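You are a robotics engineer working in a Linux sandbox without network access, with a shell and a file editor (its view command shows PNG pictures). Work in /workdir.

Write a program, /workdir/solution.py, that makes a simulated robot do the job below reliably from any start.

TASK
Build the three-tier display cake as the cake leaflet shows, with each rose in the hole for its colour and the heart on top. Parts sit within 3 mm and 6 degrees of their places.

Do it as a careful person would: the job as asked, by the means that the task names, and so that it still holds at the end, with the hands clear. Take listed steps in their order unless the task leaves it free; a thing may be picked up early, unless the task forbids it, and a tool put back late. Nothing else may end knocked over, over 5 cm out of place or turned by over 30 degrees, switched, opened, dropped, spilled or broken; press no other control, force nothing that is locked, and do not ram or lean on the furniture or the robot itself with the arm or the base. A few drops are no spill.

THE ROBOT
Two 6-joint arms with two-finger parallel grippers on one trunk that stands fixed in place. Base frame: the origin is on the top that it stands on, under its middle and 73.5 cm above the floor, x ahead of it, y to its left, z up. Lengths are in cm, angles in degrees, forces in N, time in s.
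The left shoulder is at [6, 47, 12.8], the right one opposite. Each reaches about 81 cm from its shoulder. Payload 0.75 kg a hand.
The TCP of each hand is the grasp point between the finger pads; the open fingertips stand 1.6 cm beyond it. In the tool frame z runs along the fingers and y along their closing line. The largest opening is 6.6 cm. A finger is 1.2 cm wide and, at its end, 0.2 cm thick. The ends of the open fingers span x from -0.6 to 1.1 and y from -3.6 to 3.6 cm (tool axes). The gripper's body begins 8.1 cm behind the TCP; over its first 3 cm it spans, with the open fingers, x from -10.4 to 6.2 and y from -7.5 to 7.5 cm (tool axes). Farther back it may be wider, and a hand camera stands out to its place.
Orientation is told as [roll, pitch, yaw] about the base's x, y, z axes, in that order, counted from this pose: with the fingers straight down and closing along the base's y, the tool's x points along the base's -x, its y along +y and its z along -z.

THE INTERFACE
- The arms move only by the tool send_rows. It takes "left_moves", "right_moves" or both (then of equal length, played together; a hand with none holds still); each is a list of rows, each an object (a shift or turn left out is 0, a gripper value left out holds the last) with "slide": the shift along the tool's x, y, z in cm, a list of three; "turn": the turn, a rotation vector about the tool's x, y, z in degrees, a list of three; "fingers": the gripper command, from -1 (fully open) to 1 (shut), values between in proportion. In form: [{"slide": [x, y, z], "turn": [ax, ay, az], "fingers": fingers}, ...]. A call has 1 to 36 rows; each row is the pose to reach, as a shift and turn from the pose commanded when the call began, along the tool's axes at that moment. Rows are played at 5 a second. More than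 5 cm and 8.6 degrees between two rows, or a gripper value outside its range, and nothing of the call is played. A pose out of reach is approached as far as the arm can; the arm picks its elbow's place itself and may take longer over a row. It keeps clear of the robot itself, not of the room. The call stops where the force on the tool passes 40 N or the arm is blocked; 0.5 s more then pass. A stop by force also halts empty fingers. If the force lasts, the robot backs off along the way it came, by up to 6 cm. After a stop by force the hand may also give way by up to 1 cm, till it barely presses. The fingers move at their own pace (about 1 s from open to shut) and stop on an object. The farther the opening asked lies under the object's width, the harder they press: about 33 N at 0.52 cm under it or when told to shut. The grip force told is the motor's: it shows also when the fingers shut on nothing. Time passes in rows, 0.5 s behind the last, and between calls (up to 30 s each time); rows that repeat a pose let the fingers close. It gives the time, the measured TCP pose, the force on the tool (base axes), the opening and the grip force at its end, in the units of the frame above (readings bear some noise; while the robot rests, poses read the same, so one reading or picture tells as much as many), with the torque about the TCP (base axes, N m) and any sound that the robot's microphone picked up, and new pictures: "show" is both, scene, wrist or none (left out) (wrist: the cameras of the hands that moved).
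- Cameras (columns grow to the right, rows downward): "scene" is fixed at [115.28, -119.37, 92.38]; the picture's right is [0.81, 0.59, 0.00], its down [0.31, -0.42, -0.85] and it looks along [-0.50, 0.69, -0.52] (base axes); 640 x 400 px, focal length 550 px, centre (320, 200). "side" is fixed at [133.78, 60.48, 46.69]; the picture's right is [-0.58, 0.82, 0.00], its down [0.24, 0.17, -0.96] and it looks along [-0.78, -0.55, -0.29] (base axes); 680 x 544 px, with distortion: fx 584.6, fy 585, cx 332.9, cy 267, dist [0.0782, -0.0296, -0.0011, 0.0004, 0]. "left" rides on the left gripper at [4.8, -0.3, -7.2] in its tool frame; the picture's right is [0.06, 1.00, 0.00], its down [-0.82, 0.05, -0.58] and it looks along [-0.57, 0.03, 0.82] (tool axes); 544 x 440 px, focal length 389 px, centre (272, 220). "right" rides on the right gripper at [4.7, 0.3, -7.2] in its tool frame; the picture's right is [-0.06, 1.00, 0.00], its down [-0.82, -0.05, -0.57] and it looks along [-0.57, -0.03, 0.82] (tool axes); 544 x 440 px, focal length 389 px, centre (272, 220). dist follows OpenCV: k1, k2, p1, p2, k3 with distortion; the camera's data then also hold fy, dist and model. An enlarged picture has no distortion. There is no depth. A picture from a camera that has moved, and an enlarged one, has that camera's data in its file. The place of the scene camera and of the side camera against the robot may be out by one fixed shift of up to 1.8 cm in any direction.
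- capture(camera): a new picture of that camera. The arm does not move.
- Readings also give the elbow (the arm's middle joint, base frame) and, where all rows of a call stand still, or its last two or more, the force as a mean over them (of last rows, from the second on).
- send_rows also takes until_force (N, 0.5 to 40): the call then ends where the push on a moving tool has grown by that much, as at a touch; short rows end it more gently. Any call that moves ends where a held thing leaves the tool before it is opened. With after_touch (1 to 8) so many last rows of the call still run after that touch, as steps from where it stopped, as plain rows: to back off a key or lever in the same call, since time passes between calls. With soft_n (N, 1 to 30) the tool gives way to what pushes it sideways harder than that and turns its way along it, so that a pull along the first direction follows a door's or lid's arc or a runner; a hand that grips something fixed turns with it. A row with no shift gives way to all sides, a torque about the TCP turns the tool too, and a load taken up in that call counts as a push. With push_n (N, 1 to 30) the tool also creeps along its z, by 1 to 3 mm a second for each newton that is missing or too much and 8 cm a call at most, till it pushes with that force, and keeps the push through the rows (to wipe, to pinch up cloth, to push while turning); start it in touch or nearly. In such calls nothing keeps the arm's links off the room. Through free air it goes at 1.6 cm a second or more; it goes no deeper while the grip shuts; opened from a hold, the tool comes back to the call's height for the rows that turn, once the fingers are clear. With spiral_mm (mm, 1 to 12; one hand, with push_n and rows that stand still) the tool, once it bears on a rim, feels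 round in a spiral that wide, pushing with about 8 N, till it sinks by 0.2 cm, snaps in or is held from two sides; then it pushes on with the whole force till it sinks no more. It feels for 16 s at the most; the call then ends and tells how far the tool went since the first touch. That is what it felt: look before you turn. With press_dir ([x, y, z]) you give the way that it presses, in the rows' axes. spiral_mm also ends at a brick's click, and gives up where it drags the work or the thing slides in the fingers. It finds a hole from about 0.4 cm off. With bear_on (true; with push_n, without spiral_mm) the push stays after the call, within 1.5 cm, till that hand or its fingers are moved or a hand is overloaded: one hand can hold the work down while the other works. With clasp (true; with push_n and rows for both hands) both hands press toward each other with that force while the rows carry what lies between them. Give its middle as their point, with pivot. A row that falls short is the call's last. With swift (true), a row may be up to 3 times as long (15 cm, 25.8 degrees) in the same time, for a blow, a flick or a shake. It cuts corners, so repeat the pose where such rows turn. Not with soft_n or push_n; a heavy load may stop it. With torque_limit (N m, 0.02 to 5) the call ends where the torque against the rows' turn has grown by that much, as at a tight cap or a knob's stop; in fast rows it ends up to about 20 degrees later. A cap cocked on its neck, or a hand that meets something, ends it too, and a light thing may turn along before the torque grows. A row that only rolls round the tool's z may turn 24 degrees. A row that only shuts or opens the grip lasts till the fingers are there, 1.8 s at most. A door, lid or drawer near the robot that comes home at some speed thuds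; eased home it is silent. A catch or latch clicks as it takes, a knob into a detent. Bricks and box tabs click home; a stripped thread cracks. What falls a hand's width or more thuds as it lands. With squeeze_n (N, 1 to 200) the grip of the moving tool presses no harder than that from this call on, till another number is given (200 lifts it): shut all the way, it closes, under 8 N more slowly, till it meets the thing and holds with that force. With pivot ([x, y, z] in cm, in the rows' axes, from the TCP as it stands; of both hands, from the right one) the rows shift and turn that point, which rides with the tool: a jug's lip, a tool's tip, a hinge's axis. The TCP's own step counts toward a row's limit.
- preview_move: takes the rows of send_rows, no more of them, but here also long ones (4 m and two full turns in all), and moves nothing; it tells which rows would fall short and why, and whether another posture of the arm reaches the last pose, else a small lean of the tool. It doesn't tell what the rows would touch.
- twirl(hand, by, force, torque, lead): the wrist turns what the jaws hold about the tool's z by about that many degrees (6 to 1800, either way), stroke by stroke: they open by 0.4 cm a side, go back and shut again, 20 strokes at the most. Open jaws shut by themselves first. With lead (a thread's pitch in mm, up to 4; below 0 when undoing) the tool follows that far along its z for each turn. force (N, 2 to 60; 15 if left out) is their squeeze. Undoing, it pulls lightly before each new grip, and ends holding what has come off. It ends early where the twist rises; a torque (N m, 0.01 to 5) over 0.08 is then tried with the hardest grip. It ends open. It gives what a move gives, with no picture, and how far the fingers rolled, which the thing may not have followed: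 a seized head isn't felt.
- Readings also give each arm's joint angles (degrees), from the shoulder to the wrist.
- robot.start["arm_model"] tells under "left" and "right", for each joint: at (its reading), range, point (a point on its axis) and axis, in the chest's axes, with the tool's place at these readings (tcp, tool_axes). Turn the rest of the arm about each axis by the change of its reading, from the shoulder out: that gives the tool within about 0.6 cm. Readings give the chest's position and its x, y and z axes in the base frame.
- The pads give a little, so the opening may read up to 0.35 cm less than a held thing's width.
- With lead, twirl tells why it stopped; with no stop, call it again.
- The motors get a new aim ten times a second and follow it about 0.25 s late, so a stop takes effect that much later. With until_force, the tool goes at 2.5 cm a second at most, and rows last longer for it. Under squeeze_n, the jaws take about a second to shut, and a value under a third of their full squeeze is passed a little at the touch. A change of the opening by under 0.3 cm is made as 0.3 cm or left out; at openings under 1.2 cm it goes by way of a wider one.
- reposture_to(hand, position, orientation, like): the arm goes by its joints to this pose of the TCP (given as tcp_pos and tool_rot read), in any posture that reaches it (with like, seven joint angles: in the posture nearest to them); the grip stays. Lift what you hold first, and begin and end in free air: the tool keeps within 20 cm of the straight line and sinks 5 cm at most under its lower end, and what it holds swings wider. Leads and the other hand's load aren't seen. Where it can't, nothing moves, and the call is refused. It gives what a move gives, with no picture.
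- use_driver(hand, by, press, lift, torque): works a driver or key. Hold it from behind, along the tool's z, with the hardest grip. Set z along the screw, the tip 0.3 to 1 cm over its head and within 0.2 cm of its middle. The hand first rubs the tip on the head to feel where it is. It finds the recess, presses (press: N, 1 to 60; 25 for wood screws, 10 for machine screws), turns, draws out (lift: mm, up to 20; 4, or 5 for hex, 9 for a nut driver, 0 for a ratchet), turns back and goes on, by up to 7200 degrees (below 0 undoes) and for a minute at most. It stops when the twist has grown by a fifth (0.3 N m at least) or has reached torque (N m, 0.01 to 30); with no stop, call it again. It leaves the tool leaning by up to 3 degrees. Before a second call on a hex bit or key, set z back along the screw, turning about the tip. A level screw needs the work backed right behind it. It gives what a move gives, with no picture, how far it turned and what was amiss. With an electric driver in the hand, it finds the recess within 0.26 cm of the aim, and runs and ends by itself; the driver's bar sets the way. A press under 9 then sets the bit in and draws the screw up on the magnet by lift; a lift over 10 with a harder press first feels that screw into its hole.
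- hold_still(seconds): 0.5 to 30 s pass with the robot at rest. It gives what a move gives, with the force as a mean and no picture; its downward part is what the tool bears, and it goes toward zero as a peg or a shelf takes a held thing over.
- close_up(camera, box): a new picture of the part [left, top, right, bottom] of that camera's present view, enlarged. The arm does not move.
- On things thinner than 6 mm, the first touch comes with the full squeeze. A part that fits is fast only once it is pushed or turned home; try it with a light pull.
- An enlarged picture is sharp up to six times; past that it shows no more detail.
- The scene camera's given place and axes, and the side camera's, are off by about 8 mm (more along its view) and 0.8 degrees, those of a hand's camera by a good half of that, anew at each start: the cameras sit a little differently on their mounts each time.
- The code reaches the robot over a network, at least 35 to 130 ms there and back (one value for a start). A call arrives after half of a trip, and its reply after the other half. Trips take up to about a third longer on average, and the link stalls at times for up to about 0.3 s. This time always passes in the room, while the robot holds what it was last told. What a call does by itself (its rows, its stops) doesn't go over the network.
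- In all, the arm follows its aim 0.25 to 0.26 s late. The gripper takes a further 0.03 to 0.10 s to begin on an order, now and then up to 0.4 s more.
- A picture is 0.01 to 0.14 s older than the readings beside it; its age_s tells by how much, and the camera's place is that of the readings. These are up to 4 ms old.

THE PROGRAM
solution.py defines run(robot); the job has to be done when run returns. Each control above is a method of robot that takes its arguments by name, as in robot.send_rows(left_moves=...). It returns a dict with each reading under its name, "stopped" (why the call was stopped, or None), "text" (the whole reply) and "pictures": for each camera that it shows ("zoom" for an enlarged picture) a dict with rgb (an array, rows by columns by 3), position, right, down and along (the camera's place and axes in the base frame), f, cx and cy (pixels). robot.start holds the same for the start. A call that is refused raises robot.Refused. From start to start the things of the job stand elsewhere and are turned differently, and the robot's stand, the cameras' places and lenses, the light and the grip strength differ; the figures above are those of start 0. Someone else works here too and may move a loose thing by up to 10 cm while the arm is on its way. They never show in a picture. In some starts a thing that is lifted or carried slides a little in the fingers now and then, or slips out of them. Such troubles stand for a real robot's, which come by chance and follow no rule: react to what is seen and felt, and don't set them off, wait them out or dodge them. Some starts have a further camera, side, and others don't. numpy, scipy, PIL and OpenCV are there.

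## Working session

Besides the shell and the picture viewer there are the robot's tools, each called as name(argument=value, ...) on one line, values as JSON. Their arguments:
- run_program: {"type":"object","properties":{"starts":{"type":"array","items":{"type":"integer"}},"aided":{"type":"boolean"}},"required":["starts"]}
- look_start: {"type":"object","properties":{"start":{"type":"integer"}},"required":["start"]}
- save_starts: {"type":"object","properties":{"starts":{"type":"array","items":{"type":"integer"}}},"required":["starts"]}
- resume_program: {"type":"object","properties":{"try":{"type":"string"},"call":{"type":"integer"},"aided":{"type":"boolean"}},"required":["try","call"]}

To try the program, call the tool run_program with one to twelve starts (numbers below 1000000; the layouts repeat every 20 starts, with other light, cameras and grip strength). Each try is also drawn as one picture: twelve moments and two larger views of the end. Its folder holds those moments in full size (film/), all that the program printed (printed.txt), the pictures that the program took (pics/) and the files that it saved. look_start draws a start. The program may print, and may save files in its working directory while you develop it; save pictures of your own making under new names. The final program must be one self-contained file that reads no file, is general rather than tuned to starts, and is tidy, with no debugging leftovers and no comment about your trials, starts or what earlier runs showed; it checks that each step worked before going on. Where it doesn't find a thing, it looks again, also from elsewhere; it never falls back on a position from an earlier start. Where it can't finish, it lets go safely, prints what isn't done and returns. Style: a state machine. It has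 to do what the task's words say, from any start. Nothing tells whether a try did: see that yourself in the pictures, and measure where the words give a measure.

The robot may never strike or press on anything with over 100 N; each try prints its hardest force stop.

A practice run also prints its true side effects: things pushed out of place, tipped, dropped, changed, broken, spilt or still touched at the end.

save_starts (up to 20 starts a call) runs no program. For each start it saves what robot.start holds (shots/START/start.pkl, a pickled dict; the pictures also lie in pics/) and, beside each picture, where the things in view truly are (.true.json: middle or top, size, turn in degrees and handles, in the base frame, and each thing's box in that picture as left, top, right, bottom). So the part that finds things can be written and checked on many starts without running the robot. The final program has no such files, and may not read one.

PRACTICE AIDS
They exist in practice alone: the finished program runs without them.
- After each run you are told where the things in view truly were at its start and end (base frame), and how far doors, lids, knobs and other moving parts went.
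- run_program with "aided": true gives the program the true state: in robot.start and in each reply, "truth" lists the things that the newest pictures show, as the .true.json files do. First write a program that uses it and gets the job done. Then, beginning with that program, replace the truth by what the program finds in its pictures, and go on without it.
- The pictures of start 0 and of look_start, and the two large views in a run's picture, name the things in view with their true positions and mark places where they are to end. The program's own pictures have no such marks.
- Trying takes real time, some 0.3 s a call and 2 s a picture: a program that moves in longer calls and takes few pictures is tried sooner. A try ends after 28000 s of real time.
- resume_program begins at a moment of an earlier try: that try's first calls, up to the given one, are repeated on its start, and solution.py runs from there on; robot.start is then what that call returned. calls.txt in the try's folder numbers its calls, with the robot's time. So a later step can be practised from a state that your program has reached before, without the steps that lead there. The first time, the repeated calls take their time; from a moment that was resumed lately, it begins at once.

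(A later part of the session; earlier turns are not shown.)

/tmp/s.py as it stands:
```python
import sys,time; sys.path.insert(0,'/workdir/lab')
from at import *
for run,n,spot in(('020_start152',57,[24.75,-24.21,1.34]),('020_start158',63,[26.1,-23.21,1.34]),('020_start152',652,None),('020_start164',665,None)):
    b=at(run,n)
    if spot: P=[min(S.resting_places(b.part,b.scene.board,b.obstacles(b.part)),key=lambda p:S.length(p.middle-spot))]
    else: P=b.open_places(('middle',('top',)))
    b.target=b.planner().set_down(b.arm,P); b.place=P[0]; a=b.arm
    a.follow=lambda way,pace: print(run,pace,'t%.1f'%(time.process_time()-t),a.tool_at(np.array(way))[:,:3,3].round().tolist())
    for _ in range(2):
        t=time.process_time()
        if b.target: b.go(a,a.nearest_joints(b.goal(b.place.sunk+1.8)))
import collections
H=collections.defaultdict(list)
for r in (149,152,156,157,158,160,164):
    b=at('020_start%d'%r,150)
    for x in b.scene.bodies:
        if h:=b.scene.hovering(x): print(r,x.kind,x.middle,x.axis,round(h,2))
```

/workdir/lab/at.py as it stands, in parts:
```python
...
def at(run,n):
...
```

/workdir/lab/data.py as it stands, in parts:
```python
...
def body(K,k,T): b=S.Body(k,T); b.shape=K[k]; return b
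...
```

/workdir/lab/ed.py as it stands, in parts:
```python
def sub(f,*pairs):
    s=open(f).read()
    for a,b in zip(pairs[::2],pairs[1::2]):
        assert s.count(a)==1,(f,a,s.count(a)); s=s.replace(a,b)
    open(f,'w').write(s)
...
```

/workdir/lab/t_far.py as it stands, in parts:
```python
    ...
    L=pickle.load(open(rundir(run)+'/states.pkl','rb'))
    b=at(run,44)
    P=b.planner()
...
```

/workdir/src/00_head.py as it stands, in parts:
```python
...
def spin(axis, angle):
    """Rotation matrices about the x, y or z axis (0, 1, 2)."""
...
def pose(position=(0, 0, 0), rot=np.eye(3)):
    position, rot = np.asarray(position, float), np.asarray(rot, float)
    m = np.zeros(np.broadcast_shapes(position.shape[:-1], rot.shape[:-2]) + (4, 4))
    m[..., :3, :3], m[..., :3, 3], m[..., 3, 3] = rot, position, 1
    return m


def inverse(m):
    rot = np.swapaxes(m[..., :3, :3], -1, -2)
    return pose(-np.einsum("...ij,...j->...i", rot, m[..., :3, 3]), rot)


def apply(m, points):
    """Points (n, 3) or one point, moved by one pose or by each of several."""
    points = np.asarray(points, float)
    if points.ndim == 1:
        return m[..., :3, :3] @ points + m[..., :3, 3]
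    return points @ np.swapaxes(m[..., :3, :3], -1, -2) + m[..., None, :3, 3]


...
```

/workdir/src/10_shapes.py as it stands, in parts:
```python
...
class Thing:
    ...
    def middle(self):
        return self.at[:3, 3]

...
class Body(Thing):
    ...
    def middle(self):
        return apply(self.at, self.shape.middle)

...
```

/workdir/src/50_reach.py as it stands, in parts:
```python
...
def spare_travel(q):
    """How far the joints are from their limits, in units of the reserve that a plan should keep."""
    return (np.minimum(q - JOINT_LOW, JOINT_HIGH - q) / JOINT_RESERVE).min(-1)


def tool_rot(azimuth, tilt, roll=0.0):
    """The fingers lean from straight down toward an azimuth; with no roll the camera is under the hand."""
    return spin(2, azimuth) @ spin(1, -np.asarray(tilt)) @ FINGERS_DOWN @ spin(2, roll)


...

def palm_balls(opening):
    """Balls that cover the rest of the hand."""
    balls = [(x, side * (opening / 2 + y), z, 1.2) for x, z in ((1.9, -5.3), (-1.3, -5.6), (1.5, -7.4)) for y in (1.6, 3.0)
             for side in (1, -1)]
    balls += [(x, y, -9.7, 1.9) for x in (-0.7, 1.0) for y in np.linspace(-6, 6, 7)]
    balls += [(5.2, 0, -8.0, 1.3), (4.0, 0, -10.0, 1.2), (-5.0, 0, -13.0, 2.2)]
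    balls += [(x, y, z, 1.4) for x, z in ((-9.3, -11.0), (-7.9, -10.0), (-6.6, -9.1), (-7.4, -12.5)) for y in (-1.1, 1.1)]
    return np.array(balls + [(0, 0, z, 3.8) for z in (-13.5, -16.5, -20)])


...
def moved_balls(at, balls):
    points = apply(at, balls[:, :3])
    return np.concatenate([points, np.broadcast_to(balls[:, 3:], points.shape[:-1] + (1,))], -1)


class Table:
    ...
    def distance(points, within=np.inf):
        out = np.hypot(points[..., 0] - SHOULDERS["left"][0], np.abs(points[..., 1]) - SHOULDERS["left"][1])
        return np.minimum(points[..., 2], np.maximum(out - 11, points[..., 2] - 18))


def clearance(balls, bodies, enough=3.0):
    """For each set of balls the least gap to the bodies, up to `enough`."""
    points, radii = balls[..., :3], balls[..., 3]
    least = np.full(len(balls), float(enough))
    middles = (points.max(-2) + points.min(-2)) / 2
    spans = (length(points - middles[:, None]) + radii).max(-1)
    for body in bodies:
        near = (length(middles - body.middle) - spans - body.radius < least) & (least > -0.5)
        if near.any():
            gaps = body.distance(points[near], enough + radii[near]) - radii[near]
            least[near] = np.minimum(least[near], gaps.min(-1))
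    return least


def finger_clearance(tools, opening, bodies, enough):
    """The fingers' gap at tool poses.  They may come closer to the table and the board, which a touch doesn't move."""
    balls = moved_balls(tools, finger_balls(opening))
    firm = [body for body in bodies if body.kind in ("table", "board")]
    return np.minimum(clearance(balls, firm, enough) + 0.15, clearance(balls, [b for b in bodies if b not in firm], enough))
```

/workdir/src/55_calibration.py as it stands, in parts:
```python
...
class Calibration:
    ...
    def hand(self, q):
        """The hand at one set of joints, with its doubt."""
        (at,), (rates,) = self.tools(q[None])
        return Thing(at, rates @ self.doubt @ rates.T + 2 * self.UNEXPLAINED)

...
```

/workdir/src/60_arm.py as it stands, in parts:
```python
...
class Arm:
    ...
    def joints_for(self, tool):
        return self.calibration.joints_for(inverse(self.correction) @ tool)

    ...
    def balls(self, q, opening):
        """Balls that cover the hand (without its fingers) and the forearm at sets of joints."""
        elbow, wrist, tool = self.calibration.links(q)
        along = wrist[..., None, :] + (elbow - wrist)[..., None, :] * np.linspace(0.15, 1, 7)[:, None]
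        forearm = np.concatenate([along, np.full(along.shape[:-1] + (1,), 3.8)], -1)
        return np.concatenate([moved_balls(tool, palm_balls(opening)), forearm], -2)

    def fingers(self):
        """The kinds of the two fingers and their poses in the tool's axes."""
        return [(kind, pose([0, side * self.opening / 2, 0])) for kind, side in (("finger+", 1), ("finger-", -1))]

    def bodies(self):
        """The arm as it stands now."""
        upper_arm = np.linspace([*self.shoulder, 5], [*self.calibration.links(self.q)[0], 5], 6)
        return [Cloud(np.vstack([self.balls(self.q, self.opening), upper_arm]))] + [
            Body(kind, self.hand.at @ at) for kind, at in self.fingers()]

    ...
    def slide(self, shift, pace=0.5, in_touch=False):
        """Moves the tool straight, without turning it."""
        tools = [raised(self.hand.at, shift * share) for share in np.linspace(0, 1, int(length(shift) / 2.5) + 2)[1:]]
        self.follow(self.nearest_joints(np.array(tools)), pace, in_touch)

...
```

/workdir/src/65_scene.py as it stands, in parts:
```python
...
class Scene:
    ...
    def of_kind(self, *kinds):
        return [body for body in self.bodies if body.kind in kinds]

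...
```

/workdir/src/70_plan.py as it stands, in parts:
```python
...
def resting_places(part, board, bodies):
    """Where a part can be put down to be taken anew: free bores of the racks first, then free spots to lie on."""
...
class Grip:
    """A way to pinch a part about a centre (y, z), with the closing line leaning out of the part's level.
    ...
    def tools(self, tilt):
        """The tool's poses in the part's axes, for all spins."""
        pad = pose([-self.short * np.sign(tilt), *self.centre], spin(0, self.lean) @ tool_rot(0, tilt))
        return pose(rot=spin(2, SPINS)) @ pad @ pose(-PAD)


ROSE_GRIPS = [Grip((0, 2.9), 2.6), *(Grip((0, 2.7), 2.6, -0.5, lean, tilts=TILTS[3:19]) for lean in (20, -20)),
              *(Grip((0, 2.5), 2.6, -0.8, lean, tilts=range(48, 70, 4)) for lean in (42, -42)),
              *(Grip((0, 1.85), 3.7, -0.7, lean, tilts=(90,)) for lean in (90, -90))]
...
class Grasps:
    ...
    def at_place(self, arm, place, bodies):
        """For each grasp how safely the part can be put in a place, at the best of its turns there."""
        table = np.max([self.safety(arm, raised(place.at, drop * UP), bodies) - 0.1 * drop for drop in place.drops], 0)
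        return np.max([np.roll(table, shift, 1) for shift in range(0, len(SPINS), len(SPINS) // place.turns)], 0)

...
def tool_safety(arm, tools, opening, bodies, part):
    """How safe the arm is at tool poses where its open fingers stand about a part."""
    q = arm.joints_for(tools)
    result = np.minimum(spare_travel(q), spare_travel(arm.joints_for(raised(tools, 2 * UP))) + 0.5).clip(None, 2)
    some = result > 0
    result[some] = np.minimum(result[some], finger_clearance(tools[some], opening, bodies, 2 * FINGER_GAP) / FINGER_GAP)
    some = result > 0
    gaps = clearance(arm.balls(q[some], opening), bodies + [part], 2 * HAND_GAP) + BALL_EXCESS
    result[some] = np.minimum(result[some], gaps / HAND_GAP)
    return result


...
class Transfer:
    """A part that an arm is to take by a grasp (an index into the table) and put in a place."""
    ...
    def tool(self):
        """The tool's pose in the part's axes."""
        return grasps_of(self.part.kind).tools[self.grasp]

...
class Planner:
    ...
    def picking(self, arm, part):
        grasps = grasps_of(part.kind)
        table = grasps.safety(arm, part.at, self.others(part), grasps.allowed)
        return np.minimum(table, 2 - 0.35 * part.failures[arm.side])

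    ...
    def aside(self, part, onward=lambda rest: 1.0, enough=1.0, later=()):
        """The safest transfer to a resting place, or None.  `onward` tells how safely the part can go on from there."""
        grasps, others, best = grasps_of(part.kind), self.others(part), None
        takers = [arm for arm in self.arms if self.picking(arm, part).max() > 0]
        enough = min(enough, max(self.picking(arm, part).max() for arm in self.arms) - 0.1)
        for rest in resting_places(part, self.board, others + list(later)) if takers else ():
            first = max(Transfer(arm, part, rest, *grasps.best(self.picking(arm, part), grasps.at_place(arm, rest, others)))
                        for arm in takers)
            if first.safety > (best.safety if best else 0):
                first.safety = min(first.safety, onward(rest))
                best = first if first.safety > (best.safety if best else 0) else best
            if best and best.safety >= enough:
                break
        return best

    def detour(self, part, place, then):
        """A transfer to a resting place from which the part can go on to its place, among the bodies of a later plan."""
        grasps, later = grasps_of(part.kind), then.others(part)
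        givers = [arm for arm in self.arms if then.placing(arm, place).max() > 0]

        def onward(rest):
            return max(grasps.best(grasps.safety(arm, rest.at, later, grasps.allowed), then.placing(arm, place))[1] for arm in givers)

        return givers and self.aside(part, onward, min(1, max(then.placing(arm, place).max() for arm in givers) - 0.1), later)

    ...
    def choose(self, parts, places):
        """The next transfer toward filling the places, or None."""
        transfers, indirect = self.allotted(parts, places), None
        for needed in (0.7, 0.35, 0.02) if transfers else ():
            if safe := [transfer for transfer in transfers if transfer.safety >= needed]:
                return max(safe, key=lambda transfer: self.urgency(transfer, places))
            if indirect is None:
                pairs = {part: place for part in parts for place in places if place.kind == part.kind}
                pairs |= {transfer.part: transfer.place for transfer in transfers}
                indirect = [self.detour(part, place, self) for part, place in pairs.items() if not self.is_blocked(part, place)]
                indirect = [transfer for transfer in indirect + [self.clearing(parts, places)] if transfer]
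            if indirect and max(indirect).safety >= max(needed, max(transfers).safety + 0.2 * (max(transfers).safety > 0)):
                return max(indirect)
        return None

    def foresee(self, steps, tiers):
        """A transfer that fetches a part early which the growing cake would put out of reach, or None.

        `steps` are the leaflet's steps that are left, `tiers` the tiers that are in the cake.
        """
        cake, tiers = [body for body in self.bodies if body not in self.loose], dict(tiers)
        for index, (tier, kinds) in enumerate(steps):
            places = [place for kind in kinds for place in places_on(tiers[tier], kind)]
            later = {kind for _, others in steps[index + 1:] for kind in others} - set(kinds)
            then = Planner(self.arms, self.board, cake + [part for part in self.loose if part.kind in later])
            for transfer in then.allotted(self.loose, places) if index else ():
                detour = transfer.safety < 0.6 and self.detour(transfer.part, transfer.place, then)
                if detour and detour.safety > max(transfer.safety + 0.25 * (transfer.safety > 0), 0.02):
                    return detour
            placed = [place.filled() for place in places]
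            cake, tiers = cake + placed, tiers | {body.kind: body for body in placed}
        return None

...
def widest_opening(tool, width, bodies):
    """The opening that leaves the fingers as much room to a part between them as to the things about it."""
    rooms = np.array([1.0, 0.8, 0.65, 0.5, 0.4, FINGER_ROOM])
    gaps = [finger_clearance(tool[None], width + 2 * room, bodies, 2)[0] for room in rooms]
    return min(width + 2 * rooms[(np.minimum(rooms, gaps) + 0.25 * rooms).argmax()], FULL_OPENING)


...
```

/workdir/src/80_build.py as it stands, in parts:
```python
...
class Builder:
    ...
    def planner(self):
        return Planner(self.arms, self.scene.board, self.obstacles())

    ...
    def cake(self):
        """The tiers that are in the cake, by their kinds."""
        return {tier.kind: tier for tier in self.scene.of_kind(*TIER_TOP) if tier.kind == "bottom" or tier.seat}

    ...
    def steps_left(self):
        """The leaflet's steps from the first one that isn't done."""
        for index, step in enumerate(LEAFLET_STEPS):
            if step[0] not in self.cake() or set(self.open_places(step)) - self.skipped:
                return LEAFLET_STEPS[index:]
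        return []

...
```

```bash
cd /workdir/lab && sed -i 's/b=at(run,44)/b=at(run,50)/' t_far.py && python3 t_far.py
```

```text
021_start162 [68.5 -2.2  3. ] [ 0.01 -0.    1.  ] [54.   0.9  4.1] [48.   1.3  0. ]
left
  -0.17 lean -50 cz 2.7 tilt 56 spin 40  joint 0.50 finger 0.13 hand -0.22 [-34.  66.  40. -59.  10.   4.]
  -0.25 lean -40 cz 2.5 tilt 65 spin 20  joint 0.06 finger 0.02 hand -0.33 [-31.  69.  34. -75.  21.  35.]
  -0.47 lean -60 cz 2.5 tilt 44 spin 50  joint 0.57 finger -0.12 hand -0.60 [-33.  67.  37. -66.  16.  -1.]
  -0.49 lean 0 cz 2.7 tilt 74 spin 40  joint -0.37 finger -0.15 hand -0.33 [-44.  71.  32.  76.  25. -86.]
  -0.50 lean -20 cz 2.7 tilt 74 spin 40  joint 0.51 finger -0.15 hand -0.20 [ -42.   67.   40.   90.   18. -120.]
  -0.56 lean -30 cz 2.7 tilt 77 spin 40  joint 0.49 finger -0.17 hand -0.50 [ -42.   68.   42.  110.   19. -149.]
  -1.20 lean -75 cz 2.7 tilt 62 spin 30  joint -0.34 finger -0.34 hand -1.56 [ -31.   71.   39. -120.   25.   45.]
  -1.58 lean -90 cz 2.7 tilt 68 spin 30  joint -0.55 finger -0.47 hand -1.54 [ -32.   72.   43. -148.   28.   58.]
right
  -0.01 lean 40 cz 2.7 tilt 62 spin 90  joint 0.50 finger 0.44 hand -0.01 [ 31.  68.  36.  65.  23. -24.]
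  -0.16 lean 50 cz 2.7 tilt 56 spin 50  joint 0.57 finger 0.09 hand -0.21 [ 42.  67.  37. -67.  23. 133.]
  -0.24 lean 30 cz 2.7 tilt 59 spin 90  joint 0.29 finger 0.18 hand -0.31 [32. 68. 31. 41. 26. -8.]
  -0.31 lean 60 cz 2.7 tilt 44 spin 50  joint -0.20 finger 0.41 hand -0.41 [ 37.  64.  44. -25.   6.  98.]
  -0.45 lean 20 cz 2.7 tilt 74 spin 110  joint -0.45 finger 0.06 hand -0.24 [ 29.  71.  32.  83.  30. -65.]
  -0.58 lean 0 cz 2.7 tilt 74 spin 110  joint 0.53 finger -0.17 hand -0.37 [ 31.  67.  40.  89.  23. -91.]
  -1.20 lean 75 cz 2.7 tilt 62 spin 60  joint 0.84 finger -0.36 hand -1.55 [  39.   66.   49. -155.   21. -122.]
  -1.49 lean 90 cz 2.7 tilt 50 spin 60  joint -0.01 finger -0.45 hand -1.89 [ 34.  70.  48. 160.  30. -68.]
021_start182 [67.5 -0.9  3. ] [-0.01  0.01  1.  ] [52.9  2.2  4.1] [47.   2.6  0. ]
left
  -0.17 lean -40 cz 2.5 tilt 62 spin 40  joint 0.61 finger 0.02 hand -0.22 [-33.  67.  38. -71.  14.  29.]
  -0.29 lean -50 cz 2.5 tilt 53 spin 50  joint 0.41 finger 0.35 hand -0.38 [-33.  68.  35. -62.  17.   8.]
  -0.42 lean -30 cz 2.5 tilt 74 spin 60  joint -0.28 finger -0.08 hand -0.55 [ -43.   71.   35.   90.   24. -131.]
  -0.50 lean -60 cz 2.7 tilt 44 spin 60  joint 0.33 finger 0.10 hand -0.64 [-32.  68.  35. -71.  18.   5.]
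  -0.60 lean 0 cz 2.5 tilt 74 spin 50  joint -0.01 finger -0.18 hand -0.74 [-43.  70.  36.  85.  22. -94.]
  -0.63 lean -20 cz 2.5 tilt 74 spin 50  joint 0.63 finger -0.19 hand -0.61 [ -41.   67.   42.  102.   15. -131.]
  -1.17 lean 75 cz 2.7 tilt 56 spin 340  joint -0.47 finger -0.34 hand -1.53 [ -30.   71.   38. -115.   27. -164.]
  -1.23 lean 90 cz 2.7 tilt 59 spin 350  joint -0.58 finger -0.37 hand -1.47 [ -33.   72.   43. -151.   29. -118.]
right
  0.03 lean 40 cz 2.7 tilt 59 spin 100  joint 0.49 finger 0.57 hand 0.04 [ 32.  68.  35.  55.  23. -13.]
  -0.18 lean -50 cz 2.5 tilt 47 spin 160  joint -0.17 finger -0.03 hand -0.23 [  31.   70.   28.   47.   30. -109.]
  -0.18 lean 30 cz 2.7 tilt 56 spin 100  joint 0.03 finger 0.32 hand -0.24 [33. 69. 27. 30. 28.  3.]
  -0.34 lean 60 cz 2.7 tilt 44 spin 80  joint 0.50 finger 0.37 hand -0.44 [31. 67. 36. 65. 22.  0.]
  -0.47 lean 20 cz 2.5 tilt 74 spin 120  joint 0.06 finger -0.14 hand -0.49 [ 30.  69.  37.  88.  26. -71.]
  -1.00 lean 0 cz 2.5 tilt 86 spin 120  joint 0.06 finger -0.30 hand -1.18 [  32.   69.   45.  135.   28. -136.]
  -1.17 lean -75 cz 2.7 tilt 59 spin 140  joint 0.54 finger -0.35 hand -1.50 [ 36.  66.  50. 166.  20. 119.]
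  -1.18 lean 90 cz 2.5 tilt 59 spin 80  joint -0.03 finger -0.35 hand -1.42 [ 35.  70.  48. 165.  30. -73.]
021_start202 [67.5 -2.4  3. ] [-0.02  0.02  1.  ] [53.   0.7  4.1] [47.   1.1 -0. ]
left
  -0.20 lean -50 cz 2.7 tilt 53 spin 20  joint -0.02 finger 0.33 hand -0.25 [-31.  70.  32. -66.  23.  14.]
  -0.22 lean -40 cz 2.5 tilt 62 spin 10  joint 0.19 finger 0.01 hand -0.28 [-32.  69.  35. -74.  20.  34.]
  -0.54 lean -30 cz 2.5 tilt 74 spin 30  joint 0.42 finger -0.16 hand -0.65 [ -42.   68.   42.  105.   19. -145.]
  -0.59 lean -60 cz 2.7 tilt 44 spin 30  joint -0.28 finger 0.18 hand -0.76 [-31.  71.  31. -72.  25.   8.]
  -0.85 lean -20 cz 2.5 tilt 71 spin 30  joint 0.35 finger -0.25 hand -0.25 [ -42.   68.   38.   84.   19. -115.]
  -0.98 lean 0 cz 2.7 tilt 89 spin 20  joint -0.53 finger -0.29 hand -1.11 [ -42.   72.   43.  140.   29. -147.]
  -1.24 lean -75 cz 2.7 tilt 50 spin 60  joint 0.30 finger -0.37 hand -1.43 [-42.  68.  44. 123.  22. 151.]
  -1.34 lean -90 cz 2.5 tilt 59 spin 40  joint -0.33 finger -0.40 hand -1.59 [-37.  71.  47. 172.  28.  94.]
right
  0.02 lean 40 cz 2.7 tilt 62 spin 80  joint 0.38 finger 0.26 hand 0.02 [ 31.  68.  35.  66.  24. -27.]
  -0.03 lean 50 cz 2.7 tilt 53 spin 70  joint 0.07 finger 0.68 hand -0.04 [31. 69. 32. 59. 27. -7.]
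  -0.24 lean 30 cz 2.7 tilt 59 spin 80  joint 0.24 finger -0.01 hand -0.31 [ 32.  69.  31.  44.  27. -13.]
  -0.33 lean 0 cz 2.7 tilt 74 spin 100  joint 0.38 finger -0.01 hand -0.43 [ 30.  68.  39.  87.  25. -92.]
  -0.35 lean 60 cz 2.7 tilt 44 spin 60  joint -0.19 finger 0.36 hand -0.45 [30. 70. 31. 64. 29. -1.]
  -0.54 lean 20 cz 2.7 tilt 53 spin 70  joint -0.54 finger -0.09 hand -0.64 [36. 72. 20.  4. 34. 22.]
  -1.16 lean -75 cz 2.7 tilt 59 spin 130  joint 0.02 finger -0.33 hand -1.51 [ 30.  69.  42. 117.  29. 163.]
  -1.28 lean 90 cz 2.5 tilt 44 spin 40  joint -0.03 finger -0.39 hand -1.41 [ 35.  70.  48. 166.  30. -74.]
```

```bash
cd /workdir/lab && cat > t_far.py <<'E'
from at import *
import itertools
for run in ['021_start162','021_start182','021_start202']:
    b=at(run,50)
    P=b.planner()
    rose=max(b.scene.of_kind('pink'),key=lambda r:r.middle[0]-abs(r.middle[1])*.3)
    others=P.others(rose)
    for arm in b.arms:
        rs=np.random.default_rng(0); n=60000
        lean=rs.uniform(-65,65,n); tilt=rs.uniform(40,90,n); sp_=rs.uniform(0,360,n)
        T=rose.at@S.pose(rot=S.spin(2,sp_))@S.pose(np.tile([0,0,2.6],(n,1)),S.spin(0,lean)@S.tool_rot(0,tilt))@S.pose(-S.PAD)
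        q=arm.joints_for(T); sp=S.spare_travel(q); ok=sp>0
        T,q,sp,lean,tilt=T[ok],q[ok],sp[ok],lean[ok],tilt[ok]
        fc=S.finger_clearance(T,3.2,others,1); hg=S.clearance(arm.balls(q,3.2),others+[rose],3)+.3
        m=np.minimum.reduce([sp,fc/.3,hg/1.3]); i=m.argmax()
        print(run,arm.side,'%.2f lean %d tilt %d joint %.2f finger %.2f hand %.2f'%(m[i],lean[i],tilt[i],sp[i],fc[i],hg[i]),q[i].round(0),(m>0).sum(),'lean range',lean[m>0].round().min(initial=99),lean[m>0].round().max(initial=-99))
        B=arm.balls(q[i],3.2); loc=S.apply(S.inverse(T[i]),B[:,:3])
        out=[]
        for o in others:
            d=o.distance(B[:,:3],9)-B[:,3]
            out+=[(d[j].round(2),o.kind,loc[j].round(1).tolist(),B[j,3]) for j in range(len(B)) if d[j]<.3]
        for o in sorted(out)[:5]: print('     ',*o)
E
python3 t_far.py
```

```text
021_start162 left -0.16 lean -42 tilt 62 joint 0.57 finger -0.02 hand -0.20 [-33.  67.  37. -73.  16.  29.] 0 lean range 99.0 -99.0
      -3.01 bottom [4.0, 0.0, -10.0] 1.2
      -3.0 bottom [5.2, 0.0, -8.0] 1.3
      -1.85 bottom [1.0, 0.0, -9.7] 1.9
      -1.74 bottom [0.0, 0.0, -13.5] 3.8
      -1.1 bottom [1.9, -3.2, -5.3] 1.2
021_start162 right 0.04 lean 45 tilt 55 joint 0.10 finger 0.79 hand 0.05 [31. 69. 31. 55. 27. -6.] 5 lean range 36.0 45.0
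      -0.25 bottom [5.2, -0.0, -8.0] 1.3
      -0.2 board [1.9, -4.6, -5.3] 1.2
      0.18 bottom [1.9, 3.2, -5.3] 1.2
021_start182 left -0.16 lean -48 tilt 53 joint 0.38 finger 0.32 hand -0.21 [-33.  68.  35. -61.  18.   9.] 0 lean range 99.0 -99.0
      -3.74 bottom [5.2, 0.0, -8.0] 1.3
      -2.24 bottom [4.0, 0.0, -10.0] 1.2
      -1.44 bottom [1.0, 0.0, -9.7] 1.9
      -1.3 bottom [0.0, 0.0, -13.5] 3.8
      -1.07 bottom [1.0, 2.0, -9.7] 1.9
021_start182 right 0.06 lean 42 tilt 56 joint 0.06 finger 0.77 hand 0.26 [31. 69. 31. 53. 27. -9.] 4 lean range 38.0 44.0
      -0.04 board [1.9, -4.6, -5.3] 1.2
      0.03 bottom [1.9, 3.2, -5.3] 1.2
      0.1 bottom [5.2, -0.0, -8.0] 1.3
      0.23 bottom [1.9, 4.6, -5.3] 1.2
021_start202 left -0.16 lean -47 tilt 54 joint 0.84 finger 0.11 hand -0.20 [-34.  66.  38. -60.  13.   8.] 0 lean range 99.0 -99.0
      -3.7 bottom [5.2, 0.0, -8.0] 1.3
      -2.37 bottom [4.0, 0.0, -10.0] 1.2
      -1.73 bottom [1.0, 2.0, -9.7] 1.9
      -1.5 bottom [1.0, 0.0, -9.7] 1.9
      -1.43 bottom [0.0, 0.0, -13.5] 3.8
021_start202 right 0.15 lean 42 tilt 56 joint 0.25 finger 0.74 hand 0.19 [31. 68. 32. 53. 26. -9.] 2 lean range 38.0 43.0
      -0.11 bottom [1.9, 3.2, -5.3] 1.2
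      -0.1 bottom [5.2, -0.0, -8.0] 1.3
      -0.02 board [1.9, -4.6, -5.3] 1.2
      0.23 bottom [1.9, 4.6, -5.3] 1.2
```

```bash
cd /workdir/lab && cat ed.py && cat > e1.py <<'E'
from ed import *
sub('50_reach','''def palm_balls(opening):
    """Balls that cover the rest of the hand."""
    balls = [(x, side * (opening / 2 + y), z, 1.2) for x, z in ((1.9, -5.3), (-1.3, -5.6), (1.5, -7.4)) for y in (1.6, 3.0)
             for side in (1, -1)]
    balls += [(x, y, -9.7, 1.9)''','''def carriage_balls(opening):
    """Balls that cover the two carriages on which the fingers slide."""
    return np.array([(x, side * (opening / 2 + y), z, 1.2) for x, z in ((1.9, -5.3), (-1.3, -5.6), (1.5, -7.4))
                     for y in (1.6, 3.0) for side in (1, -1)])


def palm_balls(opening):
    """Balls that cover the hand without its fingers."""
    balls = list(carriage_balls(opening))
    balls += [(x, y, -9.7, 1.9)''')
sub('50_reach','(least > -0.5)','(least > -0.8)')
sub('70_plan','''        return pose(rot=spin(2, SPINS)) @ pad @ pose(-PAD)''','''        stagger = tilt % 4 * 2.5 * (len(self.spins) == len(SPINS))
        return pose(rot=spin(2, SPINS + stagger)) @ pad @ pose(-PAD)''')
sub('70_plan','''Grip((0, 2.5), 2.6, -0.8, lean, tilts=range(48, 70, 4))''','''Grip((0, 2.6), 2.6, -0.8, lean, tilts=range(52, 64))''')
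sub('70_plan','''    gaps = clearance(arm.balls(q[some], opening), bodies + [part], 2 * HAND_GAP) + BALL_EXCESS
    result[some] = np.minimum(result[some], gaps / HAND_GAP)
    return result
''','''    result[some] = np.minimum(result[some], hand_safety(arm.balls(q[some], opening), bodies + [part]))
    return result


def hand_safety(balls, bodies):
    """How safe sets of balls are among the bodies.  If there is no other way, they may graze what stands firm."""
    firm = [body for body in bodies if body.kind in ("table", "board", "bottom")]
    to_firm, to_rest = ((clearance(balls, some, 2 * HAND_GAP) + BALL_EXCESS) / HAND_GAP for some in (firm, set(bodies) - set(firm)))
    return np.minimum(to_rest, np.maximum(to_firm, 0.1 + 0.3 * to_firm))
''')
sub('70_plan','''    gaps = [finger_clearance(tool[None], width + 2 * room, bodies, 2)[0] for room in rooms]
''','''    gaps = [min(finger_clearance(tool[None], width + 2 * room, bodies, 2)[0],
                clearance(moved_balls(tool[None], carriage_balls(width + 2 * room)), bodies, 2)[0] + BALL_EXCESS) for room in rooms]
''')
sub('70_plan','max(transfers).safety + 0.2 * (max(transfers).safety > 0))','max(transfers).safety + np.clip(max(transfers).safety, 0, 0.2))')
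sub('70_plan','max(transfer.safety + 0.25 * (transfer.safety > 0), 0.02)','max(transfer.safety + np.clip(transfer.safety, 0, 0.25), 0.02)')
E
python3 e1.py; head -20 see.py; cat > t_far.py <<'E'
from at import *
import time
for run in ['021_start162','021_start182','021_start202']:
    b=at(run,50)
    P=b.planner(); t0=time.time()
    rose=max(b.scene.of_kind('pink'),key=lambda r:r.middle[0]-abs(r.middle[1])*.3)
    print(run,[(a.side,P.picking(a,rose).max().round(2),(P.picking(a,rose)>.02).sum()) for a in b.arms])
    t=P.foresee(b.steps_left(),b.cake())
    if t: print(t.part.kind,t.part.middle.round(1),t.place.middle.round(1),t.place.sunk,t.safety,t.grasp,time.time()-t0)
E
python3 t_far.py
```

```text
def sub(f,*pairs):
    s=open(f).read()
    for a,b in zip(pairs[::2],pairs[1::2]):
        assert s.count(a)==1,(f,a,s.count(a)); s=s.replace(a,b)
    open(f,'w').write(s)
def between(f,a,b,new):
    s=open(f).read(); i=s.index(a); j=s.index(b,i) if b else len(s); open(f,'w').write(s[:i]+new+s[j:])
# usage: see.py run n1 n2 ... [k=zoom] [cols=] [net=1] [raw=1]
from lib import *
def files(run):
    L=pickle.load(open(run+'/log.pkl','rb')); fs=[f for f in sorted(glob.glob(run+'/pics/*.png'),key=lambda f:int(os.path.basename(f).split('_')[0])) if not os.path.basename(f).startswith('000')]
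    ns=[(d['n'],c) for d in L if d['n']>0 for c in d['pictures']]
    fs=fs[len(fs)-len(ns):] if len(fs)>len(ns) else fs
    assert all(f.endswith(c+'.png') for f,(n,c) in zip(fs,ns)),(len(fs),len(ns))
    return {n:f for f,(n,c) in zip(fs,ns)}
def view_of(k,f):
    v=load(f); v.at=k['at']; v.riders=k['riders']; v.obstacles=[S.Cloud(c) for c in k['clouds']]+[S.Body(*x) for x in k['fingers']]
    B=[S.Body(x[0],x[1]) for x in k['bodies']]
    for b,x in zip(B,k['bodies']): b.key,b.state=x[2],x[3]
    return v,B
PAL=np.array([[60,60,60],[120,80,160],[150,150,90],[0,0,0],[255,255,255],[255,150,200],[200,200,100],[0,120,0],[0,255,0],[0,90,90],[150,0,0],[160,80,110],[140,140,0],[0,200,255],[0,100,255],[0,255,200],[255,0,0],[255,120,180],[255,255,0],[0,160,60],[255,0,255],[255,140,0],[40,40,140],[190,170,140]],np.uint8)
def netpic(v): return cv2.resize((v.chances@PAL).astype(np.uint8),None,fx=2,fy=2)
def rundir(r): return r if '/' in r else sorted(glob.glob('/workdir/runs/%s*'%r))[-1]
if __name__=='__main__':
    run=rundir(sys.argv[1]); o=dict(a.split('=') for a in sys.argv[2:] if '=' in a); F=files(run); K={k['n']:k for k in pickle.load(open(run+'/looks.pkl','rb'))}; ims=[]
    for n in [int(a) for a in sys.argv[2:] if '=' not in a]:
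        if n in K: v,B=view_of(K[n],F[n])
021_start162 [('left', np.float64(-0.01), np.int64(0)), ('right', np.float64(-0.01), np.int64(0))]
021_start182 [('left', np.float64(-0.04), np.int64(0)), ('right', np.float64(-0.03), np.int64(0))]
021_start202 [('left', np.float64(-0.0), np.int64(0)), ('right', np.float64(-0.0), np.int64(0))]Traceback (most recent call last):
  File "/workdir/lab/e1.py", line 2, in <module>
    sub('50_reach','''def palm_balls(opening):
    ~~~^^^^^^^^^^^^^^^^^^^^^^^^^^^^^^^^^^^^^^^
        """Balls that cover the rest of the hand."""
        ^^^^^^^^^^^^^^^^^^^^^^^^^^^^^^^^^^^^^^^^^^^^
    ...<10 lines>...
        balls = list(carriage_balls(opening))
        ^^^^^^^^^^^^^^^^^^^^^^^^^^^^^^^^^^^^^
        balls += [(x, y, -9.7, 1.9)''')
        ^^^^^^^^^^^^^^^^^^^^^^^^^^^^^^^
  File "/workdir/lab/ed.py", line 2, in sub
    s=open(f).read()
      ~~~~^^^
FileNotFoundError: [Errno 2] No such file or directory: '50_reach'
```

```bash
cd /workdir/lab && cat > ed.py <<'E'
import os
def P(f): return f if os.path.exists(f) else '/workdir/src/%s.py'%f
def sub(f,*pairs):
    f=P(f); s=open(f).read()
    for a,b in zip(pairs[::2],pairs[1::2]):
        assert s.count(a)==1,(f,a,s.count(a)); s=s.replace(a,b)
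    open(f,'w').write(s)
def between(f,a,b,new):
    f=P(f); s=open(f).read(); i=s.index(a); j=s.index(b,i) if b else len(s); open(f,'w').write(s[:i]+new+s[j:])
E
cp -r ../src /tmp/src_b; python3 e1.py; python3 t_far.py; cat lib.py | head -20
```

```text
021_start162 [('left', np.float64(-0.0), np.int64(0)), ('right', np.float64(0.12), np.int64(4))]
pink [68.5 -2.2  3. ] [40.1 -9.7  2.3] 0 0.033702056772858674 (np.int64(69), np.int64(8)) 1.8435721397399902
021_start182 [('left', np.float64(-0.01), np.int64(0)), ('right', np.float64(0.11), np.int64(6))]
pink [67.5 -0.9  3. ] [39.1 -8.4  2.3] 0 0.07261434538670754 (np.int64(68), np.int64(10)) 1.754347562789917
021_start202 [('left', np.float64(-0.0), np.int64(0)), ('right', np.float64(0.13), np.int64(5))]
pink [67.5 -2.4  3. ] [39.2 -9.9  2.3] 0 0.11209177281400458 (np.int64(64), np.int64(7)) 1.7322440147399902
import os
os.environ.setdefault('OPENBLAS_NUM_THREADS','1')
import sys,types,glob,json,pickle,numpy as np,cv2
sys.path.insert(0,'/workdir/lab')
np.set_printoptions(linewidth=200,suppress=True,precision=2)
def module(pat='/workdir/src/*.py'):
    S=types.ModuleType('sol'); sys.modules['sol']=S
    for f in sorted(glob.glob(pat)): exec(compile(open(f).read(),f,'exec'),S.__dict__)
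    return S
S=module()
def load(f):
    j=json.load(open(f.replace('.png','.json'))); j['rgb']=cv2.imread(f)[...,::-1].copy(); v=S.View(j); v.name=f; v.told=v.at.copy(); v.j=j; return v
def wr(f,im): cv2.imwrite(f if '/' in f else '/workdir/v/'+f,np.ascontiguousarray(im[...,::-1]))
def grid(ims,cols):
    h=max(i.shape[0] for i in ims); w=max(i.shape[1] for i in ims)
    ims=[np.pad(i,((0,h-i.shape[0]),(0,w-i.shape[1]),(0,0))) for i in ims]
    ims+=[0*ims[0]]*(-len(ims)%cols)
    return np.vstack([np.hstack(ims[i:i+cols]) for i in range(0,len(ims),cols)])
def overlay(v,bodies,k=1,crop=None,text=None,spacing=2.5):
    im=cv2.resize(v.rgb,None,fx=k,fy=k,interpolation=cv2.INTER_CUBIC)
```

```bash
cd /workdir/lab && cat > e1.py <<'E'
from ed import *
between('70_plan','        enough = min(enough, max(self.picking','    def detour','''        ease = min(max(self.picking(arm, part).max() for arm in self.arms) / 1.15, 1)
        for rest in resting_places(part, self.board, others + list(later)) if takers else ():
            first = max(Transfer(arm, part, rest, *grasps.best(self.picking(arm, part) / ease, grasps.at_place(arm, rest, others)))
                        for arm in takers)
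            if first.safety > (best.safety if best else 0):
                first.safety = min(first.safety, onward(rest))
                best = first if first.safety > (best.safety if best else 0) else best
            if best and best.safety >= enough:
                break
        return best and dataclasses.replace(best, safety=min(best.safety, self.picking(best.arm, part)[best.grasp]))

''')
E
python3 e1.py; python3 t_far.py; timeout 550 python3 p1.py | cut -c1-420
```

```text
021_start162 [('left', np.float64(-0.0), np.int64(0)), ('right', np.float64(0.12), np.int64(4))]
pink [68.5 -2.2  3. ] [ 48.6 -15.6   2.3] 0 0.12221220944564902 (np.int64(65), np.int64(8)) 9.625672101974487
021_start182 [('left', np.float64(-0.01), np.int64(0)), ('right', np.float64(0.11), np.int64(6))]
pink [67.5 -0.9  3. ] [ 41.9 -10.    2.3] 0 0.10628372068932859 (np.int64(66), np.int64(10)) 2.2761385440826416
021_start202 [('left', np.float64(-0.0), np.int64(0)), ('right', np.float64(0.13), np.int64(5))]
pink [67.5 -2.4  3. ] [ 41.9 -11.5   2.3] 0 0.12705752924948538 (np.int64(65), np.int64(7)) 2.119209051132202
0 !*LredL140:0.7 pilR43:2.0 pilR-35:1.5 pilR56:1.4 pinR68:1.9 redL56:1.7 redR36:1.9 redR50:1.9 pinL50:1.7 pinR43:1.8 midL50:2.0 pilR-54:0.8 pilR43:1.2 pilR50:1.1 yelR62:1.1 yelL50:1.9 yelR43:1.9 topL50:2.0 [missing] t28
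1 pilR50:2.0 pilR43:2.0 pilR50:2.0 pinR43:1.5 redL50:1.9 redR75:1.9 pinL50:1.9 redR36:1.9 pinR50:1.9 midL50:2.0 pilR43:2.0 pilR50:2.0 *LpilR112:1.1 pilR105:1.1 yelL36:1.4/-20 yelL50:1.9 yelR50:1.9 topL50:2.0 [missing] t23
10 !*LyelR140:0.7 pilR50:2.0 pilR50:2.0 pilR68:1.8 pinL43:1.2 redR62:1.5 redL50:1.9 redR43:1.9 pinR50:1.9 *RpilR50:1.0 pinR68:0.8/20 midL50:2.0 pilR56:1.3 pilR56:1.3 pilR50:2.0 yelR56:0.8 yelR50:1.8 [missing] topL50:2.0 [missing] t21
22 !*LpinR56:0.2/42 !*LheaL120:1.0 pilR50:2.0 pilR50:2.0 pilR50:2.0 !*LyelR75:0.8/20 pinL-45:1.1 redR50:1.5 redL43:1.8 redR27:1.7/20 pinR43:1.8 pinL43:1.9 midL50:2.0 pilR50:1.3 pilR50:1.9 pilR50:2.0 yelR43:1.1/-20 yelL43:1.1/-20 yelR68:1.7 topL50:2.0 heaL68:1.2 t32
26 pilR50:2.0 pilR50:2.0 pilR50:2.0 pinR56:1.7 redL43:1.9 redR90:1.0 pinL50:1.9 redR43:1.8 pinR50:1.9 midL50:2.0 pilL50:2.0 pilR50:2.0 pilR50:2.0 yelR27:1.1 yelL50:1.9 yelR50:1.9 topL50:2.0 heaL62:1.2 t30
27 pilR50:2.0 pilR50:2.0 pilR50:2.0 pinL50:1.0 redL50:1.9 redR50:1.9 pinL56:1.3 redR36:1.9 pinR43:1.8 midL50:2.0 pilR43:2.0 pilR50:2.0 pilR50:2.0 yelR27:1.1 yelL50:1.9 yelR50:1.9 topL50:2.0 heaL105:1.3 t30
3 pilR43:2.0 pilL43:2.0 pilR50:2.0 pinR56:0.8 redL43:0.8 redR50:1.6 redR50:1.9 pinR50:1.9 pinL50:1.9 midL50:2.0 pilR68:1.4 pilL50:1.9 pilR50:2.0 yelR50:0.9/-20 yelR50:1.9 yelL50:0.5/-20 topL56:1.9 heaL112:1.2 t28
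4 pilR50:2.0 pilR50:2.0 pilR50:2.0 pinR56:1.9 redL43:1.9 redR50:1.9 pinL43:1.9 redR36:1.3 pinR43:1.9 midL50:2.0 pilR43:1.5 pilR50:2.0 pilR50:2.0 yelR27:1.1 yelL50:1.9 yelR56:1.4 topL50:2.0 heaL105:0.8/-45 t30
5 pilR50:2.0 pilR50:2.0 pilR50:2.0 pinR43:1.5 redL50:1.9 redR56:1.4/-20 pinL43:1.9 redR43:1.9 pinR15:1.9 midL50:2.0 pilR43:2.0 pilR50:2.0 pilR50:2.0 yelR27:1.1 yelR50:1.9 [missing] topL50:2.0 heaL90:1.5 t26
8 pilR50:2.0 pilR50:2.0 pilR43:2.0 redR43:1.5 pinL50:1.9 redL50:1.9 pinR50:1.4 pinR43:1.6 redR50:1.9 midL50:2.0 pilR43:2.0 pilR50:2.0 pilR50:2.0 yelL50:1.9 yelR50:1.9 yelR50:1.9 topL50:2.0 heaL62:1.1 t25
9 pilR50:2.0 pilR43:2.0 pilR50:2.0 pinR62:1.5 redR50:1.9 redR43:1.9 redL50:1.9 pinR50:1.9 pinL43:1.8 midL50:2.0 pilR43:2.0 pilR56:1.9 pilR50:2.0 yelL27:1.1 yelR50:1.9 yelL50:1.9 topL50:2.0 heaL62:1.3 t28
11 pilR50:2.0 pilR50:2.0 pilR50:2.0 pinR43:1.5 redL43:1.9 redR50:1.9 pinL50:1.9 redR43:1.9 pinR50:1.9 midL50:2.0 pilR43:2.0 pilR62:1.1 pilR50:2.0 yelR36:1.4/20 yelL50:1.9 yelR50:1.9 topL50:2.0 heaL62:1.2 t28
12 !*LpinR140:1.2 pilR50:2.0 pilR50:2.0 pilR50:2.0 pinR62:1.6 redR50:1.9 redR43:1.8 redL50:1.9 pinR43:1.9 pinL50:1.9 midL50:2.0 pilR43:2.0 pilR50:2.0 pilR50:2.0 yelR27:1.3/20 yelR27:1.8/-20 yelR43:1.9 topL50:2.0 heaL27:1.4/-45 t36
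13 pilR50:2.0 pilR50:2.0 pilR50:1.9 pinR43:1.5 redL50:1.9 redR50:1.7 pinL50:1.3 redR43:1.9 pinR50:1.9 midL50:2.0 pilR50:1.3 pilR56:1.5 pilR50:1.7 yelR27:1.1 yelL50:1.9 yelR50:1.9 [missing] t26
14 !*LyelR140:0.6 pilR50:2.0 pilR50:2.0 pilR50:2.0 pinR43:1.1 redR43:1.9 redR50:1.9 redL43:1.7 pinR43:1.9 pinL50:1.4 midL50:2.0 pilR43:2.0 pilR56:1.9 pilR56:1.3 yelR43:1.1/20 yelR105:1.2 yelL50:1.9 topL43:2.0 heaL105:0.8/-45 t29
15 pilR50:2.0 pilR50:2.0 pilR50:2.0 redR43:1.5 pinR50:1.3 pinL43:1.9 redL50:1.9 redR50:1.9 pinR50:1.9 midL50:2.0 pilL50:2.0 pilR43:1.1 pilR68:1.2 yelL50:1.9 yelR36:1.4/20 yelR105:0.5 topL62:2.0 heaL112:1.2 t25
16 !*LredR140:0.6 pilR50:2.0 pilR50:2.0 pilR50:2.0 pinL43:1.2 redR82:1.8 redR50:1.9 redL50:1.9 pinR50:1.9 pinL50:1.9 midL50:2.0 pilR43:2.0 pilR50:2.0 pilR50:2.0 yelR36:1.4/20 yelR50:1.9 yelL50:1.9 topL50:2.0 heaL112:1.2 t34
17 !*LyelL56:0.8/-20 pilR50:2.0 pilR50:2.0 pilR50:2.0 pinL43:1.2 redR50:1.9 redR43:1.9 redL50:1.9 pinR82:1.2 pinL50:1.9 midL50:2.0 pilR56:1.4 pilR50:2.0 pilR50:1.7 yelL56:0.9 yelR36:1.4/20 yelL56:1.7 [missing] t28
```

```bash
cd /workdir && cat /tmp/l20.txt | cut -c1-60; ps aux | grep -c "l2.py"; cat exp/dev.py; free -m
```

```text
/workdir/runs/020_start149 261 pictures; held: {'middle': (4
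/workdir/runs/020_start156 270 pictures; held: {'middle': (3
/workdir/runs/020_start157 257 pictures; held: {'middle': (4
/workdir/runs/020_start158 287 pictures; held: {'middle': (3
/workdir/runs/020_start160 279 pictures; held: {'middle': (4
/workdir/runs/020_start164 271 pictures; held: {'middle': (4
2

# ======================= development hook (not part of the final program)
import pickle, time, traceback, glob, os, sys
np.set_printoptions(precision=2,suppress=True,linewidth=220)
LOG=[]; LOOKS=[]; STATES=[]; DEV=dict(n=0,t=0,truth=None)
class Recorder:
    def __init__(s,robot): s.robot=robot; s.start=robot.start; s.Refused=robot.Refused; s.keep('start',{},robot.start)
    def keep(s,name,k,r):
        d={a:b for a,b in r.items() if a not in('pictures','text','arm_model')}
        d['pictures']={c:{a:b for a,b in p.items() if a!='rgb'} for c,p in r.get('pictures',{}).items()}
        d.update(call=name,args=k,n=DEV['n'],cpu=time.process_time(),wall=time.time()); LOG.append(d); DEV['t']=r.get('time_s',DEV['t'])
        for p in r.get('pictures',{}).values(): p['n']=DEV['n']
        if r.get('pictures') and r.get('truth'): DEV['truth']=r['truth']
        if r.get('stopped'): print('   STOP',DEV['n'],r['stopped'])
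        if 'sound' in r: print('   SOUND',DEV['n'],r['sound'])
    def __getattr__(s,name):
        def f(**k):
            DEV['n']+=1; r=getattr(s.robot,name)(**k); s.keep(name,k,r); return r
        return f
_vinit=View.__init__
def vinit(s,picture,*a,**k): _vinit(s,picture,*a,**k); s.n=picture.get('n')
View.__init__=vinit
TK={'bottom tier':'bottom','middle tier':'middle','top tier':'top','pillar':'pillar','red rose':'red','pink rose':'pink','yellow rose':'yellow'}
def snapshot(scene,views,tag):
    for v in views:
        LOOKS.append(dict(n=v.n,tag=tag,at=v.at,f=v.f,centre=v.centre,cam=v.arm.side if v.arm else 'zoom',fit=getattr(v,'fit',None),riders=v.riders,
            clouds=[np.column_stack([c.centres,c.radii]) for c in v.obstacles if c.kind=='arm'],fingers=[(b.kind,b.at) for b in v.obstacles if b.kind!='arm'],
            bodies=[(b.kind,b.at,id(b),'seat' if b.seat else 'held' if b.bearer else '') for b in scene.bodies],missing=scene.missing(),truth=DEV['truth']))
_look=Scene.look
def look(s,arms,*a,**k):
    b=DEV['b']; p=b.part; at0=p.at if p else None; off0=p.offset if p else None; h0=[x.calibration.links(x.q)[2] for x in arms]
    V=_look(s,arms,*a,**k); snapshot(s,V,DEV['state']); txt='   look %s'%[v.n for v in V]
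    for x,v,h in zip(arms,V,h0): g=gap(h,x.hand.at); txt+=' %s fit %.2f hand %.2f/%.1f'%(x.side[0],v.fit,length(g[:3]),length(g[3:]))
    if p in s.bodies and DEV['state'] not in('survey','verify'):
        ag=agreement([o.seek(3) for o in outlines_of(V,[p],s.bodies)]); g=gap(at0,p.at); txt+=' | part a %.2f d%s %.0f'%(ag,g[:3],length(g[3:]))
        if b.target and b.arm.held: txt+=' | to target %s tilt %.1f'%(p.at[:3,3]-b.target.middle,angle_between(p.axis,b.target.at[:3,2]))+(' yaw %.1f'%gap(b.target.at,p.at)[5] if p.kind in SYMMETRY else '')
        elif DEV['state']=='withdraw' and b.place: txt+=' | to place %s tilt %.1f'%(p.at[:3,3]-b.place.middle,angle_between(p.axis,b.place.at[:3,2]))
        if b.arm.held and DEV['state']=='lift': g=gap(inverse(b.transfer.tool),p.offset,PAD); txt+=' | in hand %s w %.2f'%(g,b.arm.opening)
    print(txt); return V
Scene.look=look
_refit=Scene.refit
def refit(s,body,views,*a):
    at=body.at; t=time.process_time(); f0=s.fit_of([body],views)[0]; _refit(s,body,views,*a); g=gap(at,body.at,body.middle)
    if length(g)>1e-6:
        print('   REFIT',body.kind,'d %.2f %.0f fit %.2f -> %.2f cpu %.1f'%(length(g[:3]),length(g[3:]),f0,s.fit_of([body],views)[0],time.process_time()-t),[v.n for v in views])
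        if DEV['state'] in('approach','withdraw') and LOOKS and LOOKS[-1]['n']==views[-1].n: del LOOKS[-len(views):]; snapshot(s,views,DEV['state'])
Scene.refit=refit
if LIMIT.get('noroses'): LEAFLET_STEPS[:]=[s for s in LEAFLET_STEPS if s[1][0] not in ROSES]
MOVES=[]; _follow=Arm.follow
def follow(a,path,pace=1.,in_touch=False):
    q0=a.q.copy(); _follow(a,path,pace,in_touch); g=gap(a.tool_at(path[-1]),a.hand.at)
    MOVES.append(dict(n=DEV['n'],side=a.side,q0=q0,end=np.array(path[-1]),q=a.q.copy(),aim=a.aim.copy(),extra=a.extra_sag.copy(),held=a.held and a.held.kind,state=DEV['state'],off=g))
    if length(g[:3])>.8: print('   MISSED',DEV['n'],g,'q',a.q,'err',a.q-path[-1],'extra',a.extra_sag)
Arm.follow=follow
def dump(b):
    r=b.robot.hold_still(seconds=.5)
    STATES.append(dict(n=DEV['n'],key=(r['time_s'],tuple(r['left_tcp_pos']),tuple(r['right_tcp_pos'])),pics={c:dict(p,rgb=np.zeros(p['rgb'].shape[:2]+(1,),bool)[...,:0]) for c,p in b.robot.start['pictures'].items()},
        arms=[dict(values=a.calibration.values,doubt=a.calibration.doubt,sightings=dict(a.calibration.sightings),attrs={k:getattr(a,k) for k in('mount','aim','aim_known','extra_sag','opening_asked')}) for a in b.arms],
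        camera=(b.scene.camera.at,b.scene.camera.doubt),bodies=[(x.kind,x.at,x.doubt) for x in b.scene.bodies],foreseen=set(b.foreseen)))
    return DEV['n']
def restore(robot):
    r=robot.start; key=(r['time_s'],tuple(r['left_tcp_pos']),tuple(r['right_tcp_pos'])); best=(1e9,None)
    for f in glob.glob('/workdir/runs/*/states.pkl'):
        for s in pickle.load(open(f,'rb')):
            d=abs(s['key'][0]-key[0])*.01+length(np.subtract(s['key'][1],key[1]))+length(np.subtract(s['key'][2],key[2]))
            if d<best[0]: best=d,s,f
    s=best[1]; print('resumed from',best[2],s['n'],round(best[0],2)); robot.start=dict(r,pictures=s['pics']); b=Builder(robot); DEV['n']=0
    for a,d in zip(b.arms,s['arms']):
        a.calibration.take(d['values']); a.calibration.doubt=d['doubt']; a.calibration.sightings=d['sightings']; a.__dict__.update(d['attrs']); a.note(r)
    b.scene.camera.at,b.scene.camera.doubt=s['camera']; b.scene.bodies=[Body(*x) for x in s['bodies']]; b.scene.board=b.scene.bodies[0]; b.foreseen=s['foreseen']
    return b
def save():
    for name,x in(('log',LOG),('looks',LOOKS),('states',STATES),('moves',MOVES)): pickle.dump(x,open(name+'.pkl','wb'))
class Enough(BaseException): pass
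def wrap_state(name):
    f=getattr(Builder,name)
    @functools.wraps(f)
    def g(b):
        DEV['state']=name; extra=''
        if time.time()-LOG[0]['wall']>LIMIT['wall']: print('WALL LIMIT'); raise Enough
        if name=='choose' and not any(a.held for a in b.arms) and not b.scene.lost_at:
            extra=' RESUME %d'%dump(b)
            if sum(bool(x.seat) for x in b.scene.bodies)>=LIMIT['seated'] or b.visits['approach']>=LIMIT['transfers']: raise Enough
        if name=='approach':
            T=b.part.at@b.transfer.tool; extra=' %s %s axis %s tool z %s y %s -> %s safety %.2f w %.1f'%(b.part.kind,b.part.middle,b.part.axis,T[:3,2],T[:3,1],b.place.middle,b.transfer.safety,b.transfer.width)
        print('[%d t%d cpu%d] %s%s'%(DEV['n'],DEV['t'],time.process_time(),name,extra),flush=True); return f(b)
    setattr(Builder,name,g)
for name,f in list(Builder.__dict__.items()):
    if name in STATE_NAMES: wrap_state(name)
def run(robot):
    robot=Recorder(robot); out=sys.stdout; sys.stdout=open('trace.txt','w',buffering=1)
    try:
        if robot.start['time_s']>1: b=DEV['b']=restore(robot); b.run(b.choose)
        else: b=DEV['b']=Builder(robot); b.run(b.prepare)
    except Enough:
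        if 'after' in globals():
            try: after(b)
            except BaseException: traceback.print_exc(file=sys.stdout)
    except Exception: traceback.print_exc(file=sys.stdout); traceback.print_exc(file=out)
    save(); sys.stdout.close(); sys.stdout=out
    import resource
    print('seated',sum(bool(x.seat) for x in b.scene.bodies),'visits',{k:b.visits[k] for k in('survey','approach','recover')},'calls',DEV['n'],'cpu',round(time.process_time()),'MB',resource.getrusage(0).ru_maxrss//1024)
               total        used        free      shared  buff/cache   available
Mem:            3984         568        2803          13         858        3415
Swap:              0           0           0
```

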